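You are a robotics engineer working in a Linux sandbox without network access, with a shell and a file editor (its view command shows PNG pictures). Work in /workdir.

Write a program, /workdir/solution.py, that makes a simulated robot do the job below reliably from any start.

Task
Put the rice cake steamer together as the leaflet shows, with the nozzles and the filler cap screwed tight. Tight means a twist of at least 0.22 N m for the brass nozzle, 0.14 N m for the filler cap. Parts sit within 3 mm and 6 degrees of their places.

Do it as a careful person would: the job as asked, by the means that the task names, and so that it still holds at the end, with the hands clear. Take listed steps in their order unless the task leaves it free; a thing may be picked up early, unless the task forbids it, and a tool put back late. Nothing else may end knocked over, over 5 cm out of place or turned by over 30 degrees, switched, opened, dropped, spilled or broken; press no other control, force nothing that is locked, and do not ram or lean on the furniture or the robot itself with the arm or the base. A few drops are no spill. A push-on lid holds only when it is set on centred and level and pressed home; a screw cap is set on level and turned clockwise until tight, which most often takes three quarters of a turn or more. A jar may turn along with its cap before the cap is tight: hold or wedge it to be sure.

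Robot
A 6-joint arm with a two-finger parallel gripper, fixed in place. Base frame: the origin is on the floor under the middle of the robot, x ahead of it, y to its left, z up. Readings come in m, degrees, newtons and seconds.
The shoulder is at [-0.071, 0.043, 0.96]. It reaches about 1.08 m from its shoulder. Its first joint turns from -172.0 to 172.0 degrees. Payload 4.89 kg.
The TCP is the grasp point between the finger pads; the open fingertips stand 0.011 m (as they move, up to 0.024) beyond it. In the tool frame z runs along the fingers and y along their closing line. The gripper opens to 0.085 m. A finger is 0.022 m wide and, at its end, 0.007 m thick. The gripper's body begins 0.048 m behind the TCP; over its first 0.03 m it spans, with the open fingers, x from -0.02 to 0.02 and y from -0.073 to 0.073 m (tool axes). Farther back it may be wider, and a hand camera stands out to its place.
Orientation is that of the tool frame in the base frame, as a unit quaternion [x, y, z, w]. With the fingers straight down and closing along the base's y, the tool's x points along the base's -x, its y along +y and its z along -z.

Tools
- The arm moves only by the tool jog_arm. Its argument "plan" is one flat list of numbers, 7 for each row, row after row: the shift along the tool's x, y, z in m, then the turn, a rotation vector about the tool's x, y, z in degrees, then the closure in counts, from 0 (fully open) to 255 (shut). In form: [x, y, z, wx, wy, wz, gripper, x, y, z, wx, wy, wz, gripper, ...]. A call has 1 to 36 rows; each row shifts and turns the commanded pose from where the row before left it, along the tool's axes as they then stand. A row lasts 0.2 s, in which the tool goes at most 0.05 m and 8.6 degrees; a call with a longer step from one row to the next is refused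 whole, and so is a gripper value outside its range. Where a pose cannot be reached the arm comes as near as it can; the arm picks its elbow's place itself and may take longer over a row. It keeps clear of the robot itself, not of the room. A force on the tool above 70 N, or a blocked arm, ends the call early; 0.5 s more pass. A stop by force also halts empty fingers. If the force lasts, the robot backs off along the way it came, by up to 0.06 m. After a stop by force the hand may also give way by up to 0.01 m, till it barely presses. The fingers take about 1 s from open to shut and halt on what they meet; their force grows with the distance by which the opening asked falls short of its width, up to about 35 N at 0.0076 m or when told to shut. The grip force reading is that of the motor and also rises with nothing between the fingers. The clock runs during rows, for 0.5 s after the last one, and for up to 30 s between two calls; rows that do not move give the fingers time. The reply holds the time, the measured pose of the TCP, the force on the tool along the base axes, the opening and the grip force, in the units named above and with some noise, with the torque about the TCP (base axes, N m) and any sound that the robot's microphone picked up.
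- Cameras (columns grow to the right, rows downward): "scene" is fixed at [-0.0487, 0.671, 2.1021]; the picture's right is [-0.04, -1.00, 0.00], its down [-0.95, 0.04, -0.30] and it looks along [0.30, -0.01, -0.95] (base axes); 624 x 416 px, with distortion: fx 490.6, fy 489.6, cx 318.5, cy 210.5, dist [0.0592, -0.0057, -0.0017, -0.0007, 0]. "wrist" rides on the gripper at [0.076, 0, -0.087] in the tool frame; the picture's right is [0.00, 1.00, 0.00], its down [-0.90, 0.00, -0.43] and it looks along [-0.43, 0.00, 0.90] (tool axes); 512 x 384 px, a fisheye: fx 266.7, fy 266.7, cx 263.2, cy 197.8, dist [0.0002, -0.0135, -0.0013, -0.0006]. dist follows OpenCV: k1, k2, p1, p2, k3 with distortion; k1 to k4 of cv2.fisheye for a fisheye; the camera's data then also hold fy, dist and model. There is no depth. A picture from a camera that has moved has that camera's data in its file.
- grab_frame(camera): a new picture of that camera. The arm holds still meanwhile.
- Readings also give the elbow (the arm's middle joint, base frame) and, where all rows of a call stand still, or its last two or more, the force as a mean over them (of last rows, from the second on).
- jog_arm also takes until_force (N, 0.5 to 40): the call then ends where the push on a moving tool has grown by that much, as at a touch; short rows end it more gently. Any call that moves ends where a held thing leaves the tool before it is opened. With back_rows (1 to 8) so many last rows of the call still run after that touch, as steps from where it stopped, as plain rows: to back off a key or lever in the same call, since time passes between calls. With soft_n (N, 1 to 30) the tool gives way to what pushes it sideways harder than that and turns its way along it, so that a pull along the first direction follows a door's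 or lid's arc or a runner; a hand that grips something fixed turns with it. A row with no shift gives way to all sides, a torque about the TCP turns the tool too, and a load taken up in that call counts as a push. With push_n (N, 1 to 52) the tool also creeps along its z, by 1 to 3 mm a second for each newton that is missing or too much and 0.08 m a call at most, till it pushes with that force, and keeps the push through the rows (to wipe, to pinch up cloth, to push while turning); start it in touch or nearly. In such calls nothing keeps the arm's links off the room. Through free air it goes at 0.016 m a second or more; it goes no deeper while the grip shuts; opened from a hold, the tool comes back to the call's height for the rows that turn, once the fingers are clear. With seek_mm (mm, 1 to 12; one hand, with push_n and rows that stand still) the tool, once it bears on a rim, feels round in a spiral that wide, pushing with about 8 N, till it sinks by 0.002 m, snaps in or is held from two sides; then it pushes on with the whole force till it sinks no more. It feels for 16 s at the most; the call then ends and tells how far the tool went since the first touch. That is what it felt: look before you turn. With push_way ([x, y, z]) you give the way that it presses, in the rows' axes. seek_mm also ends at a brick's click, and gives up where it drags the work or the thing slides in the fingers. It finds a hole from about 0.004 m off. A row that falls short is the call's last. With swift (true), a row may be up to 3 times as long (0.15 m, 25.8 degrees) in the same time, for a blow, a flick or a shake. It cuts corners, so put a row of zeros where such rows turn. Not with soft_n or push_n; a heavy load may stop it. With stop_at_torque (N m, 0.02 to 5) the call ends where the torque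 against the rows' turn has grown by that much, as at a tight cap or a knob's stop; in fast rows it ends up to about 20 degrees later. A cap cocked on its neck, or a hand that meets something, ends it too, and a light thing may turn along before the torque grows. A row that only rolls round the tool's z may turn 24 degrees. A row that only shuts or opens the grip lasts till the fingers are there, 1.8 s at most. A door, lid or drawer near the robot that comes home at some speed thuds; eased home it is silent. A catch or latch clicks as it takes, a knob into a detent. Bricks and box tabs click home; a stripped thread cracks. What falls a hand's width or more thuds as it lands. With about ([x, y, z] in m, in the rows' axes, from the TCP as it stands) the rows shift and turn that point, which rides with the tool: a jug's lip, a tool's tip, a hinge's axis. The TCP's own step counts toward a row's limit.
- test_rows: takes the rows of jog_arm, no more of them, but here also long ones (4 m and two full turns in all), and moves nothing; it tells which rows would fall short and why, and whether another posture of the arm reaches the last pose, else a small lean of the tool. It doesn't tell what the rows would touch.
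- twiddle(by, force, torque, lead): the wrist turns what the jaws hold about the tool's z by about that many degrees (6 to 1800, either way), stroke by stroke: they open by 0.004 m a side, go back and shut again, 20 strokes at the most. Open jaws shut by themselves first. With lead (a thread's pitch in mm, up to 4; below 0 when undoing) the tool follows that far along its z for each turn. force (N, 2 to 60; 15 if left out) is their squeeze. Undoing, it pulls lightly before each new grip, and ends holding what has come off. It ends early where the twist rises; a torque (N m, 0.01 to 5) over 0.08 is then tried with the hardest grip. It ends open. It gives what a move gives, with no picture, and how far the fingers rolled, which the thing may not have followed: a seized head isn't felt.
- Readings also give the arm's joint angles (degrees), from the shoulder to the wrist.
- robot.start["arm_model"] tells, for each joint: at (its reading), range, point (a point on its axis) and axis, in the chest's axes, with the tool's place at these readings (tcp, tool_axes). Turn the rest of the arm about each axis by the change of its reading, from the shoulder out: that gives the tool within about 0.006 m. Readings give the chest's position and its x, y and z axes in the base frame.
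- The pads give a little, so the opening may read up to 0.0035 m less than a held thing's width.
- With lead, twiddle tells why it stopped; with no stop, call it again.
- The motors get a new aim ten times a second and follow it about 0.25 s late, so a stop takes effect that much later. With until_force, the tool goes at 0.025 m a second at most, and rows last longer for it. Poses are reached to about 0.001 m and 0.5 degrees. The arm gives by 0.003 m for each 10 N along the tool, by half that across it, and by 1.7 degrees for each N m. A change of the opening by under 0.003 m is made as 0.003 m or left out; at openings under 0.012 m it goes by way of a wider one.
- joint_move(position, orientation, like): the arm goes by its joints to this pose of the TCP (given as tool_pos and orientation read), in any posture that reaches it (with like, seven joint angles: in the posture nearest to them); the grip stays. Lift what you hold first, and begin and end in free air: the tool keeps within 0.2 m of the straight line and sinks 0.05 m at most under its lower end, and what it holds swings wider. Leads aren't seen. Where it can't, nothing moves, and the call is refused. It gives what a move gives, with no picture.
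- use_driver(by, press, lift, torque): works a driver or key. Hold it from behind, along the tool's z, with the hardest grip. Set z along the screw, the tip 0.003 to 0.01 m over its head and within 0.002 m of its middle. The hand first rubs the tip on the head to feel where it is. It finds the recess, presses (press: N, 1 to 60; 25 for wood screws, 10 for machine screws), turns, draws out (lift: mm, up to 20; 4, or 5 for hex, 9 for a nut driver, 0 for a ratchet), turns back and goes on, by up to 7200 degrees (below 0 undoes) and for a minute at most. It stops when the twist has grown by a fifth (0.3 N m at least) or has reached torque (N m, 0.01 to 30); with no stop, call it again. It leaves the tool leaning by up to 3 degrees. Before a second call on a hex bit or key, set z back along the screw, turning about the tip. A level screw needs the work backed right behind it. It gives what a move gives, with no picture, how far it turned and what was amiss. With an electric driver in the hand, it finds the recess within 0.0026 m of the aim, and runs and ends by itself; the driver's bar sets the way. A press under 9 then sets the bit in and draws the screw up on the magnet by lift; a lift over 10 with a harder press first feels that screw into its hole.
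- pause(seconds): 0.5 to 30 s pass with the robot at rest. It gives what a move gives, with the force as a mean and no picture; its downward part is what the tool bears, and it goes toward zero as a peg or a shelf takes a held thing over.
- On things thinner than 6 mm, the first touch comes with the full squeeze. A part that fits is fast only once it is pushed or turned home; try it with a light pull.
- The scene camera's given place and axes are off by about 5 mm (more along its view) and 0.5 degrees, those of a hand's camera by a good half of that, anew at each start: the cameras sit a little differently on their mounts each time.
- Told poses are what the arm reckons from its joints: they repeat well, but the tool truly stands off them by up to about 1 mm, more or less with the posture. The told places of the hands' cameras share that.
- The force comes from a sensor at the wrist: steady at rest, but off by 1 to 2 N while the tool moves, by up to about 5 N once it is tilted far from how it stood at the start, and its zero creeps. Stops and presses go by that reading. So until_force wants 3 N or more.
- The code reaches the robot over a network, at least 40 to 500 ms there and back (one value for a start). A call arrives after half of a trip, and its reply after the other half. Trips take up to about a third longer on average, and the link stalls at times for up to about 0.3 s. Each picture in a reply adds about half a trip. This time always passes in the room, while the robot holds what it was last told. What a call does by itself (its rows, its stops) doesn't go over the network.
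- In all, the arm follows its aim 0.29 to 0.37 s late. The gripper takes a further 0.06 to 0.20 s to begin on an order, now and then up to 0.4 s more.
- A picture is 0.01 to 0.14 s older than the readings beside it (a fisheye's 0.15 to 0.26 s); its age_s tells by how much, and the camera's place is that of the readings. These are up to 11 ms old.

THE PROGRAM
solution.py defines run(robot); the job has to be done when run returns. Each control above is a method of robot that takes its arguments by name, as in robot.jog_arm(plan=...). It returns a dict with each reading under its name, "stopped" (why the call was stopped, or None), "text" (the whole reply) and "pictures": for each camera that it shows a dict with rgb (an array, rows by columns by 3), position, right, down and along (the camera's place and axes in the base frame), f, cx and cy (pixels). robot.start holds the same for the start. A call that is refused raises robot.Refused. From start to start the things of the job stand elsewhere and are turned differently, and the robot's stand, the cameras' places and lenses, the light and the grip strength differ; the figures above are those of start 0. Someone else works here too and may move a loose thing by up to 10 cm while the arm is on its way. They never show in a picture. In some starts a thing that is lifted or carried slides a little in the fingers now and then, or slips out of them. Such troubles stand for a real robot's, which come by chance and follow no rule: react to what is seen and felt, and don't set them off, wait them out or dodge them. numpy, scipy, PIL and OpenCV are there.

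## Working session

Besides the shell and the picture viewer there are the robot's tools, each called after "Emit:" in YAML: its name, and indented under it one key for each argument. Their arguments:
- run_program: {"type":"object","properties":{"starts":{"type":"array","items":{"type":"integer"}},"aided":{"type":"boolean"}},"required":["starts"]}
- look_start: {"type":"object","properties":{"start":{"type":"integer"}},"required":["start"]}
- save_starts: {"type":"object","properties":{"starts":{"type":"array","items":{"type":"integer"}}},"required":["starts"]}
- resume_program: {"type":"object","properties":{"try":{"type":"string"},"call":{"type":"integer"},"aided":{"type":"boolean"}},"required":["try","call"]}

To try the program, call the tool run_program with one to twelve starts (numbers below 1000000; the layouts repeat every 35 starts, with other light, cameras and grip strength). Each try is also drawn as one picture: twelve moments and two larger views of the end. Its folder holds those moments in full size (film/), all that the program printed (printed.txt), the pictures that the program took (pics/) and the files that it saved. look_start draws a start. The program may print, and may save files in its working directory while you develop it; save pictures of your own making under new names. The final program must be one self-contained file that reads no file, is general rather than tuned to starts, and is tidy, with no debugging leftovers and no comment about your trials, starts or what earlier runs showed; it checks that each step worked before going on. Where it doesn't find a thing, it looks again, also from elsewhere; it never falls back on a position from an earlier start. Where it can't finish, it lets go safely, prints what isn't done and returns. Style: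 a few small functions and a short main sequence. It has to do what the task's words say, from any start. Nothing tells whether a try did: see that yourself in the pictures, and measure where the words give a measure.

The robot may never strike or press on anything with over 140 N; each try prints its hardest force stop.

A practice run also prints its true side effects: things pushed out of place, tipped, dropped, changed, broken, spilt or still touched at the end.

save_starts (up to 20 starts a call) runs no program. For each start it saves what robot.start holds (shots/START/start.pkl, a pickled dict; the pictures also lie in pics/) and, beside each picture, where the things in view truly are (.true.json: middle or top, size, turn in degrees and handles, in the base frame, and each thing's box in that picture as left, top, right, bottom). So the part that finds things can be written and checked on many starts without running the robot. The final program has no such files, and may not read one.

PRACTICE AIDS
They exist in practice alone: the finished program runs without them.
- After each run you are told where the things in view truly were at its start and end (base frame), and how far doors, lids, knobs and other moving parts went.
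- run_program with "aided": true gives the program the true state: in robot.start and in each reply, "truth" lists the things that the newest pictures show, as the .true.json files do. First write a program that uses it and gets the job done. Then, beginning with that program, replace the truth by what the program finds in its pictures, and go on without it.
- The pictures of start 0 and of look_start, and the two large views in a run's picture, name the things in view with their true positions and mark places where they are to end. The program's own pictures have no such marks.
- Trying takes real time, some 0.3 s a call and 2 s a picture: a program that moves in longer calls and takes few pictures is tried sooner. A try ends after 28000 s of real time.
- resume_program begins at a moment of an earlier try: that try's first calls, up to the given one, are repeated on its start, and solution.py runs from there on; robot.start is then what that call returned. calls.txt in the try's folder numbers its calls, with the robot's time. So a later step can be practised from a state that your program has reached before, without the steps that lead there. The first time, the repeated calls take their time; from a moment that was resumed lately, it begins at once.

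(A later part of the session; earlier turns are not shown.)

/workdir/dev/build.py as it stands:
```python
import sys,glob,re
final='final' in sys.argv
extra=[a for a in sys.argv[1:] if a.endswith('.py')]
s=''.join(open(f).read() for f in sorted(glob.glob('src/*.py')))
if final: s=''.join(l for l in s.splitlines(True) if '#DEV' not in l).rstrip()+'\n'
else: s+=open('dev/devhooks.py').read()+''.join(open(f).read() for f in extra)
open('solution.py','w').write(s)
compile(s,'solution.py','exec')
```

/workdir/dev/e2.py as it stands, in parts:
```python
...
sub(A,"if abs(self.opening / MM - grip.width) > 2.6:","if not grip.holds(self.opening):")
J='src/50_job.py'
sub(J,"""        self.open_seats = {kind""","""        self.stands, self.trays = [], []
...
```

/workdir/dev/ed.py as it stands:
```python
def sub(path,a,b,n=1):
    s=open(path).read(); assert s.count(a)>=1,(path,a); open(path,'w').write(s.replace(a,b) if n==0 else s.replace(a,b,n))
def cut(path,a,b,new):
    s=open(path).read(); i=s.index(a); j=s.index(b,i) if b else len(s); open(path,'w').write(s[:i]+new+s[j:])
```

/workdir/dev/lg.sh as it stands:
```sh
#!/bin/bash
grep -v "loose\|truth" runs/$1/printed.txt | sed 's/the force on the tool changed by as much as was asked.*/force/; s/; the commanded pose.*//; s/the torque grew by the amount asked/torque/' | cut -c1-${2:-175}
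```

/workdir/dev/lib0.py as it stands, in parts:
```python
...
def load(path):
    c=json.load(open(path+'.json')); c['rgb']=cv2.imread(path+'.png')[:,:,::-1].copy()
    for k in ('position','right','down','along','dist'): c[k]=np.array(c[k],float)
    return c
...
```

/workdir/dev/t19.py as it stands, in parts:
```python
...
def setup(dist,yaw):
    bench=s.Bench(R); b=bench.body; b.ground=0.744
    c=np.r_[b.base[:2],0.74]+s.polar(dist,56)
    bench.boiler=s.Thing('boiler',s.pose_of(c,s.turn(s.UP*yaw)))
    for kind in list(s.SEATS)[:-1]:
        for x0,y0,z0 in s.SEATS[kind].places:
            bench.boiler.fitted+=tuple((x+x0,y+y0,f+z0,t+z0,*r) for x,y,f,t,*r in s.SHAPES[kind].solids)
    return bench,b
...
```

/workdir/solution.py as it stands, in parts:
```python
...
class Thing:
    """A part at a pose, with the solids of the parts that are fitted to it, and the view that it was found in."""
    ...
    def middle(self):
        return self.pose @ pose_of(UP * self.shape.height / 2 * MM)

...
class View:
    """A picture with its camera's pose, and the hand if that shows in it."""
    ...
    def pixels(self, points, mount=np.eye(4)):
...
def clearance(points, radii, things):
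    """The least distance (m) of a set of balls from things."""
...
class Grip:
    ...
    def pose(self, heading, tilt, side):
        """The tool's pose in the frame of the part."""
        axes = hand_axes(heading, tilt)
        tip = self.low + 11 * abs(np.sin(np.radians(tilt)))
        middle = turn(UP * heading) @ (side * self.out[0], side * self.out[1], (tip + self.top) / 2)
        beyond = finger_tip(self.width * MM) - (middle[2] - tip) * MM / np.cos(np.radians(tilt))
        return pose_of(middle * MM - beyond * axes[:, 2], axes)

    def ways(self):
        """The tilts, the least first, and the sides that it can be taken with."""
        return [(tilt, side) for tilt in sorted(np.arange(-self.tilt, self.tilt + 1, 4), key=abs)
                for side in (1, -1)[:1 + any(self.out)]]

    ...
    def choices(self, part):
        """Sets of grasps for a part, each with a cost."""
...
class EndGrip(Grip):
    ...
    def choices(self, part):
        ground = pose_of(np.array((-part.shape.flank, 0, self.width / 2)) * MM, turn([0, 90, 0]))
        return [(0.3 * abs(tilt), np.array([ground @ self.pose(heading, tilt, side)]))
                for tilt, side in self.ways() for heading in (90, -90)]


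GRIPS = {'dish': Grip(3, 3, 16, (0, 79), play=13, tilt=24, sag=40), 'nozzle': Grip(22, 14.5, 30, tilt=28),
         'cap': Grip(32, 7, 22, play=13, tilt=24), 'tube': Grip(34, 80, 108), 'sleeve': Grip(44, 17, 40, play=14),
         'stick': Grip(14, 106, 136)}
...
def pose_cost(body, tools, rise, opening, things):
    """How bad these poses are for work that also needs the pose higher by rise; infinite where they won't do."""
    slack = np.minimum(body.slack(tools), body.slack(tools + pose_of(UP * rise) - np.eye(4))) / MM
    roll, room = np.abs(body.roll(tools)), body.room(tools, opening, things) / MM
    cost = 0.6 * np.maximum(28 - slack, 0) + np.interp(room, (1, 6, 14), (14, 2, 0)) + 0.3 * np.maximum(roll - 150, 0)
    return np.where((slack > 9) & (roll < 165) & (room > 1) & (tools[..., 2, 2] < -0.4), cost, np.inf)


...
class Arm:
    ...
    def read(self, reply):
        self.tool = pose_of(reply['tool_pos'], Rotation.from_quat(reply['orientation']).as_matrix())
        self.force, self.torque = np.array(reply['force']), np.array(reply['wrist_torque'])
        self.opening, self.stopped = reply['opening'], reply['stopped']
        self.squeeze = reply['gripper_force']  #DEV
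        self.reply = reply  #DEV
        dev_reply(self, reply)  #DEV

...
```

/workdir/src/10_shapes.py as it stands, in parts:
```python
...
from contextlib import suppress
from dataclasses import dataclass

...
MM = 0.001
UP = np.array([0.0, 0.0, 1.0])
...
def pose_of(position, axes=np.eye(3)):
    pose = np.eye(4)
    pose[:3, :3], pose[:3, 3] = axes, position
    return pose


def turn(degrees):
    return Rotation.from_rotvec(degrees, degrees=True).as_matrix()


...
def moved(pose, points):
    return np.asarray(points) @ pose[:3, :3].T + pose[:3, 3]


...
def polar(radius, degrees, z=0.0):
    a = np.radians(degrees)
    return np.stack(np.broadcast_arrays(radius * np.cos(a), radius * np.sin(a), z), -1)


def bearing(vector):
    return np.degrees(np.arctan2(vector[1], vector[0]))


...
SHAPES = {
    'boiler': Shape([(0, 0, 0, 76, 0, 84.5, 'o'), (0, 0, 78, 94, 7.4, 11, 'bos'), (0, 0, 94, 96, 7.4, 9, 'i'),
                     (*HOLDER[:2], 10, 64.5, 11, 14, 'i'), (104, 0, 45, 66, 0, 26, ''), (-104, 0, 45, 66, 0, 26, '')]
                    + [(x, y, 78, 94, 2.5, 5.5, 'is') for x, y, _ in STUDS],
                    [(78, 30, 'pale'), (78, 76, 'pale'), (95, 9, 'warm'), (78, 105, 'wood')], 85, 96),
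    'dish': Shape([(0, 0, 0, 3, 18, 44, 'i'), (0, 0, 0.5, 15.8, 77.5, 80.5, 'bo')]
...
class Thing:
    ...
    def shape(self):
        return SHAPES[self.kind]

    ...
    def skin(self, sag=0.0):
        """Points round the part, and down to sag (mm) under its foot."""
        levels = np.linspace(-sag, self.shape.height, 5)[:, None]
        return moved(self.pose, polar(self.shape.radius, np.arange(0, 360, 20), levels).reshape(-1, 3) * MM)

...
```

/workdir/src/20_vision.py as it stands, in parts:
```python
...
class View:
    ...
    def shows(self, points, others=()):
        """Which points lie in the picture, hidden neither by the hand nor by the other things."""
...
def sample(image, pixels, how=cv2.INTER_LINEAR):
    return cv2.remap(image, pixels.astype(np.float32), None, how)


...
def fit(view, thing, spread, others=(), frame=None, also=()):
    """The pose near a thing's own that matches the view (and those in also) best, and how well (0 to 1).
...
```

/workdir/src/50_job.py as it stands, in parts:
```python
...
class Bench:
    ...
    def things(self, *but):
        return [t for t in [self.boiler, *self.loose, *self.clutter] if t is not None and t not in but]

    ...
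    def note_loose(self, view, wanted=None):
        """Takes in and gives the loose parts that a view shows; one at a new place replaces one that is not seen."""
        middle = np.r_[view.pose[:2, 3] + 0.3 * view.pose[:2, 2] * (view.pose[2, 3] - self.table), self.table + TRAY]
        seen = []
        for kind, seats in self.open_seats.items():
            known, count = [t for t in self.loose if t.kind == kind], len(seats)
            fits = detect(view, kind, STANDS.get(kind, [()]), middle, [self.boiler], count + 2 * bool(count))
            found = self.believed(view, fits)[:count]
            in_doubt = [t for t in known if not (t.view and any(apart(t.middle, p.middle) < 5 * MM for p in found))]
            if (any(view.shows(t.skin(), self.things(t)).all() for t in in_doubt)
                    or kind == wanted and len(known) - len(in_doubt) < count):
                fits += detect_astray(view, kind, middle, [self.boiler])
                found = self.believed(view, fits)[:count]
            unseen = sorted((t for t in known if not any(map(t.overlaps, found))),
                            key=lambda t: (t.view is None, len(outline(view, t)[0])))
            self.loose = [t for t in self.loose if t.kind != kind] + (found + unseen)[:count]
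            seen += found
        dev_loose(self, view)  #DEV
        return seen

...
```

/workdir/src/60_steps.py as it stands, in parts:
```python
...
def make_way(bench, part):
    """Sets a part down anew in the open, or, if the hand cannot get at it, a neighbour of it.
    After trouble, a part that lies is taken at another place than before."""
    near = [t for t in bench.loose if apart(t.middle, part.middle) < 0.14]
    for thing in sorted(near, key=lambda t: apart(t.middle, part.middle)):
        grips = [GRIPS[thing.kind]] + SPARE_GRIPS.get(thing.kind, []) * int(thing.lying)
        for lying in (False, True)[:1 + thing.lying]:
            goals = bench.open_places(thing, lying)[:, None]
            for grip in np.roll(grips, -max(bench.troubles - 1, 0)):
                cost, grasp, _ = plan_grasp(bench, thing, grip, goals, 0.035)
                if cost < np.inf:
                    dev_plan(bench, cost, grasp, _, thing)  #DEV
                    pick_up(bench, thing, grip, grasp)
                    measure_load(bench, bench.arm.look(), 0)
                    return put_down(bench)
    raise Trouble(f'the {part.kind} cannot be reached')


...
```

Emit:
run_program:
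  starts: [282,283,285,288,290,292]
  aided: true

```text
start 282: the program ran to its end; ended at 534 s after 233 calls; force stops 0; side effects: none; picture: runs/026_start282/film.png
truly, at the start (base frame, m): steamer boiler middle [0.565, 0.578, 0.788], turned 36.0 degrees; drip dish middle [0.344, 0.805, 0.752], turned -6.0 degrees; bamboo tube middle [0.695, 0.409, 0.799], turned -48.0 degrees; rattan sleeve middle [0.631, 0.35, 0.764], turned -48.0 degrees; bamboo tube middle [0.744, 0.355, 0.799], turned -8.0 degrees; rattan sleeve middle [0.659, 0.279, 0.764], turned 172.0 degrees; bamboo tube middle [0.805, 0.31, 0.799], turned -88.0 degrees; rattan sleeve middle [0.728, 0.244, 0.764], turned -48.0 degrees; push stick middle [0.84, 0.376, 0.813], turned -48.0 degrees; brass nozzle middle [0.217, 0.729, 0.76], turned -31.0 degrees; brass nozzle middle [0.258, 0.676, 0.76], turned 71.0 degrees; brass nozzle middle [0.337, 0.658, 0.76], turned -31.0 degrees; filler cap middle [0.773, 0.45, 0.755], turned -48.0 degrees
truly, at the end (base frame, m): steamer boiler middle [0.564, 0.578, 0.788], turned 36.0 degrees; drip dish middle [0.566, 0.576, 0.826], turned -84.0 degrees; bamboo tube middle [0.619, 0.581, 0.888], turned -31.0 degrees; rattan sleeve middle [0.62, 0.581, 0.893], turned 155.0 degrees; bamboo tube middle [0.744, 0.355, 0.799], turned -8.0 degrees; rattan sleeve middle [0.659, 0.279, 0.764], turned 172.0 degrees; rattan sleeve middle [0.728, 0.244, 0.764], turned -48.0 degrees; push stick middle [0.84, 0.376, 0.813], turned -48.0 degrees; brass nozzle middle [0.475, 0.676, 0.756], turned -64.0 degrees; brass nozzle middle [0.62, 0.582, 0.837], turned 97.0 degrees; brass nozzle middle [0.337, 0.658, 0.76], turned -31.0 degrees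; filler cap middle [0.566, 0.576, 0.833], turned -124.0 degrees; leaflet middle [0.823, 0.763, 0.873], turned -44.0 degrees; bamboo tube tray middle [0.74, 0.352, 0.752], turned -48.0 degrees; drip dish tray middle [0.323, 0.771, 0.747], turned -31.0 degrees
 233 t=534 real=1799 cpu=96
                                                                                                                                                                                                                                                                                                                                                                                                                                                                                                                                                                                                                                                                                                                                                                                                                                                                                                                                                                                                                                                                                                                                                                                                                                                                                                                                                                                                                                                                                                                                                                                                                                                                                                                                                                                                                                                                                                                                                                                                                                                                                                                                                                                                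                                                                                                                                                                                                                                                                                                
left 7 real 1799
t=123 drill nozzle
t=276 drill cap
t=465 drill sleeve

start 283: the program ran to its end; ended at 1052 s after 398 calls; force stops 0; side effects: none; picture: runs/026_start283/film.png
truly, at the start (base frame, m): steamer boiler middle [0.403, 0.713, 0.788], turned -89.0 degrees; drip dish middle [0.205, 0.926, 0.752], turned -20.0 degrees; bamboo tube middle [0.54, 0.542, 0.799], turned -45.0 degrees; rattan sleeve middle [0.478, 0.481, 0.764], turned -45.0 degrees; bamboo tube middle [0.59, 0.491, 0.799], turned -5.0 degrees; rattan sleeve middle [0.529, 0.43, 0.764], turned -45.0 degrees; bamboo tube middle [0.624, 0.425, 0.799], turned 106.0 degrees; rattan sleeve middle [0.553, 0.36, 0.764], turned -45.0 degrees; push stick middle [0.686, 0.516, 0.813], turned -45.0 degrees; brass nozzle middle [0.064, 0.884, 0.76], turned -45.0 degrees; brass nozzle middle [0.113, 0.834, 0.76], turned -45.0 degrees; brass nozzle middle [0.163, 0.785, 0.76], turned -45.0 degrees; filler cap middle [0.615, 0.587, 0.755], turned -45.0 degrees
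truly, at the end (base frame, m): steamer boiler middle [0.402, 0.713, 0.788], turned -89.0 degrees; drip dish middle [0.4, 0.713, 0.826], turned -89.0 degrees; bamboo tube middle [0.372, 0.759, 0.888], turned -24.0 degrees; rattan sleeve middle [0.491, 0.648, 0.76], turned -30.0 degrees; bamboo tube middle [0.59, 0.491, 0.799], turned -5.0 degrees; rattan sleeve middle [0.373, 0.759, 0.893], turned -15.0 degrees; bamboo tube middle [0.624, 0.425, 0.799], turned 106.0 degrees; rattan sleeve middle [0.553, 0.36, 0.764], turned -45.0 degrees; push stick middle [0.686, 0.516, 0.813], turned -45.0 degrees; brass nozzle middle [0.064, 0.884, 0.76], turned -45.0 degrees; brass nozzle middle [0.282, 0.71, 0.756], turned 168.0 degrees; brass nozzle middle [0.372, 0.759, 0.837], turned -90.0 degrees; filler cap middle [0.371, 0.759, 0.954], turned 56.0 degrees; leaflet middle [0.555, 0.949, 0.873], turned -48.0 degrees; drip dish tray middle [0.177, 0.898, 0.747], turned -45.0 degrees; bamboo tube tray middle [0.587, 0.488, 0.752], turned -45.0 degrees
                                                                                                                                                                                                                                                                                                                                                                                                                                                                                                                                                                                                                                                                                                                                                                                                                                                                                                                                                                                                                                                                                                                                                                                                                                                                                                                                                                                           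                                                                                                                                                                                                                                                                                                                                                                                                                                                                                                                                                                                                                                                                                                                                                                                                                                                                                                                        
left 8 real 4640
t=122 drill nozzle
t=279 drill cap
t=394 the cap does not go on its seat
t=519 the cap does not go on its seat
t=648 the cap does not go on its seat
t=776 the cap does not go on its seat
t=905 the cap does not go on its seat
FAILED cap
t=984 drill sleeve

start 285: the program ran to its end; ended at 624 s after 265 calls; force stops 0; side effects: none; picture: runs/026_start285/film.png
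truly, at the start (base frame, m): steamer boiler middle [0.578, 0.672, 0.788], turned -35.0 degrees; drip dish middle [0.387, 0.89, 0.752], turned -21.0 degrees; bamboo tube middle [0.723, 0.505, 0.799], turned -49.0 degrees; rattan sleeve middle [0.657, 0.448, 0.764], turned -49.0 degrees; bamboo tube middle [0.77, 0.451, 0.799], turned -9.0 degrees; rattan sleeve middle [0.704, 0.394, 0.764], turned -49.0 degrees; bamboo tube middle [0.804, 0.387, 0.799], turned 165.0 degrees; rattan sleeve middle [0.732, 0.323, 0.764], turned 79.0 degrees; push stick middle [0.867, 0.469, 0.813], turned -49.0 degrees; brass nozzle middle [0.245, 0.849, 0.76], turned -46.0 degrees; brass nozzle middle [0.28, 0.79, 0.76], turned -19.0 degrees; brass nozzle middle [0.343, 0.749, 0.76], turned -46.0 degrees; filler cap middle [0.801, 0.544, 0.755], turned -49.0 degrees
truly, at the end (base frame, m): steamer boiler middle [0.578, 0.673, 0.788], turned -34.0 degrees; drip dish middle [0.577, 0.671, 0.826], turned -34.0 degrees; bamboo tube middle [0.723, 0.505, 0.799], turned -49.0 degrees; rattan sleeve middle [0.624, 0.301, 0.762], turned 124.0 degrees; bamboo tube middle [0.77, 0.451, 0.799], turned -9.0 degrees; rattan sleeve middle [0.608, 0.716, 0.893], turned -4.0 degrees; bamboo tube middle [0.608, 0.715, 0.888], turned 141.0 degrees; rattan sleeve middle [0.732, 0.323, 0.764], turned 79.0 degrees; push stick middle [0.867, 0.469, 0.813], turned -49.0 degrees; brass nozzle middle [0.245, 0.849, 0.76], turned -46.0 degrees; brass nozzle middle [0.607, 0.716, 0.837], turned 112.0 degrees; brass nozzle middle [0.472, 0.715, 0.756], turned -7.0 degrees; filler cap middle [0.577, 0.671, 0.833], turned 45.0 degrees; leaflet middle [0.877, 0.807, 0.873], turned -50.0 degrees; drip dish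 tray middle [0.358, 0.862, 0.747], turned -46.0 degrees; bamboo tube tray middle [0.766, 0.448, 0.752], turned -49.0 degrees
                                                                                                                                                                                                                                                                                                                                                                                                                                                                                                                                                                                                                                                                                                                                                                                                                                                                                                                                                                                                                                                                                                                                                                                                                                                                                                                                                                                                                                                                                                                                                                                                                                                                                                                                                                                                                                                                                                                                                                                                                                                                                                                                                                                                                                                                                                                                                                  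                                                                                                             
left 7 real 2106
t=120 drill nozzle
t=160 something is in the way of the fingers
t=357 drill cap
t=538 drill sleeve

start 288: the program ran to its end; ended at 511 s after 248 calls; force stops 0; side effects: none; picture: runs/026_start288/film.png
truly, at the start (base frame, m): steamer boiler middle [0.448, 0.614, 0.788], turned -37.0 degrees; drip dish middle [0.24, 0.82, 0.752], turned -20.0 degrees; bamboo tube middle [0.575, 0.437, 0.799], turned -45.0 degrees; rattan sleeve middle [0.513, 0.375, 0.764], turned -45.0 degrees; bamboo tube middle [0.64, 0.402, 0.799], turned -113.0 degrees; rattan sleeve middle [0.564, 0.324, 0.764], turned -45.0 degrees; bamboo tube middle [0.677, 0.335, 0.799], turned 35.0 degrees; rattan sleeve middle [0.615, 0.273, 0.764], turned -45.0 degrees; push stick middle [0.721, 0.41, 0.813], turned -45.0 degrees; brass nozzle middle [0.099, 0.778, 0.76], turned -45.0 degrees; brass nozzle middle [0.114, 0.721, 0.76], turned 35.0 degrees; brass nozzle middle [0.198, 0.679, 0.76], turned -45.0 degrees; filler cap middle [0.65, 0.481, 0.755], turned -45.0 degrees; bamboo tube tray middle [0.622, 0.382, 0.752], turned -45.0 degrees
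truly, at the end (base frame, m): steamer boiler middle [0.447, 0.614, 0.788], turned -37.0 degrees; drip dish middle [0.446, 0.612, 0.826], turned -37.0 degrees; bamboo tube middle [0.575, 0.437, 0.799], turned -45.0 degrees; rattan sleeve middle [0.479, 0.655, 0.893], turned -22.0 degrees; bamboo tube middle [0.479, 0.655, 0.888], turned -89.0 degrees; rattan sleeve middle [0.456, 0.497, 0.76], turned -139.0 degrees; bamboo tube middle [0.677, 0.335, 0.799], turned 35.0 degrees; rattan sleeve middle [0.615, 0.273, 0.764], turned -45.0 degrees; push stick middle [0.721, 0.41, 0.813], turned -45.0 degrees; brass nozzle middle [0.099, 0.778, 0.76], turned -45.0 degrees; brass nozzle middle [0.114, 0.721, 0.76], turned 35.0 degrees; brass nozzle middle [0.479, 0.655, 0.837], turned 31.0 degrees; filler cap middle [0.446, 0.612, 0.833], turned 32.0 degrees; leaflet middle [0.721, 0.737, 0.873], turned -34.0 degrees; drip dish tray middle [0.212, 0.792, 0.747], turned -45.0 degrees; bamboo tube tray middle [0.622, 0.382, 0.752], turned -45.0 degrees
 248 t=511 real=1777 cpu=87
                                                                                                                                                                                                                                                                                                                                                                                                                                                                                                                                                                                                                                                                                                                                                                                                                                                                                                                                                                                                                                                                                                                                                                                                                                                                                                                                                             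                                                                                                                                                                                                                                                                                                                                                                                                                                                                                                                                                                                                                                                                                                                                                                                                                                                                                                                                                                                                                                                                                                                                   
left 7 real 1777
t=114 drill nozzle
t=265 drill cap
t=448 drill sleeve

start 290: the program ran to its end; ended at 579 s after 253 calls; force stops 0; side effects: none; picture: runs/026_start290/film.png
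truly, at the start (base frame, m): steamer boiler middle [0.533, 0.689, 0.788], turned -39.0 degrees; drip dish middle [0.36, 0.955, 0.752], turned -13.0 degrees; bamboo tube middle [0.688, 0.556, 0.799], turned -46.0 degrees; rattan sleeve middle [0.626, 0.495, 0.764], turned -46.0 degrees; bamboo tube middle [0.738, 0.504, 0.799], turned -6.0 degrees; rattan sleeve middle [0.676, 0.443, 0.764], turned -46.0 degrees; bamboo tube middle [0.788, 0.453, 0.799], turned 34.0 degrees; rattan sleeve middle [0.726, 0.392, 0.764], turned -46.0 degrees; push stick middle [0.834, 0.528, 0.813], turned -46.0 degrees; brass nozzle middle [0.224, 0.896, 0.76], turned -38.0 degrees; brass nozzle middle [0.279, 0.853, 0.76], turned -38.0 degrees; brass nozzle middle [0.334, 0.81, 0.76], turned -38.0 degrees; filler cap middle [0.764, 0.599, 0.755], turned -46.0 degrees
truly, at the end (base frame, m): 
                                                                                                                                                                                                                                                                                                                                                                                                                                                                                                                                                                                                                                                                                                                                                                                                                                                                                                                                                                                                                                                                                                                                                                                                                                                                                                                                                                                                                                                                                                                                                       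                                                                                                                                                                                                                                                                                                                                                                                                                                                                                                                                                                                                                                                                                                                                                                                          
left 8 real 1759
t=136 drill nozzle
t=293 drill cap
t=350 the cap cannot be reached
t=372 the cap cannot be reached
t=391 the cap cannot be reached
t=412 the cap cannot be reached
t=432 the cap cannot be reached
FAILED cap
t=517 drill sleeve

start 292: the program ran to its end; ended at 1370 s after 440 calls; force stops 0; side effects: none; picture: runs/026_start292/film.png
truly, at the start (base frame, m): steamer boiler middle [0.551, 0.674, 0.788], turned 27.0 degrees; drip dish middle [0.394, 0.902, 0.752], turned -20.0 degrees; bamboo tube middle [0.716, 0.507, 0.799], turned -45.0 degrees; rattan sleeve middle [0.655, 0.445, 0.764], turned -45.0 degrees; bamboo tube middle [0.776, 0.483, 0.799], turned 113.0 degrees; rattan sleeve middle [0.706, 0.395, 0.764], turned -45.0 degrees; bamboo tube middle [0.818, 0.405, 0.799], turned 35.0 degrees; rattan sleeve middle [0.757, 0.344, 0.764], turned -45.0 degrees; push stick middle [0.863, 0.481, 0.813], turned -45.0 degrees; brass nozzle middle [0.253, 0.86, 0.76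], turned -45.0 degrees; brass nozzle middle [0.297, 0.791, 0.76], turned 142.0 degrees; brass nozzle middle [0.351, 0.761, 0.76], turned -45.0 degrees; filler cap middle [0.792, 0.552, 0.755], turned -45.0 degrees
truly, at the end (base frame, m): steamer boiler middle [0.551, 0.673, 0.788], turned 26.0 degrees; drip dish middle [0.552, 0.671, 0.826], turned -94.0 degrees; bamboo tube middle [0.716, 0.507, 0.799], turned -45.0 degrees; rattan sleeve middle [0.606, 0.668, 0.893], turned -139.0 degrees; bamboo tube middle [0.776, 0.483, 0.799], turned 113.0 degrees; rattan sleeve middle [0.706, 0.395, 0.764], turned -45.0 degrees; bamboo tube middle [0.606, 0.667, 0.888], turned 51.0 degrees; rattan sleeve middle [0.757, 0.344, 0.764], turned -45.0 degrees; push stick middle [0.863, 0.481, 0.813], turned -45.0 degrees; brass nozzle middle [0.413, 0.684, 0.756], turned -104.0 degrees; brass nozzle middle [0.606, 0.668, 0.837], turned 162.0 degrees; brass nozzle middle [0.351, 0.761, 0.76], turned -45.0 degrees; filler cap middle [0.552, 0.671, 0.833], turned 155.0 degrees; leaflet middle [0.792, 0.903, 0.873], turned -40.0 degrees; bamboo tube tray middle [0.764, 0.453, 0.752], turned -45.0 degrees; drip dish tray middle [0.366, 0.874, 0.747], turned -45.0 degrees
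                                                                                                                                                                                                                                                                                                                                                                                                                                                                                                                                                                                                                                                                                                                                                                                                                                                                                                                                                                                                                                                                                                                                                                                                                                                                                                                                                                                                                                                                                                                                                                                                                                                                                                                                                                                                                                                                                                                                                                                                                                                                                                   
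left 7 real 4400
t=138 drill nozzle
t=314 drill cap
t=522 drill sleeve
sleeve lying 88 d 159 EndGrip
t=635 the part is not in the fingers
t=689 the part is not in the fingers
sleeve lying 88 d 326 Grip
sleeve lying 89 d 330 Grip
sleeve lying 89 d 327 Grip
sleeve lying 89 d 334 Grip
sleeve lying 88 d 328 Grip
sleeve lying 88 d 328 Grip
t=1025 no sleeve can be taken to its seat
sleeve lying 89 d 330 EndGrip
t=1134 the sleeve is no longer where it was
sleeve lying 89 d 215 Grip
```

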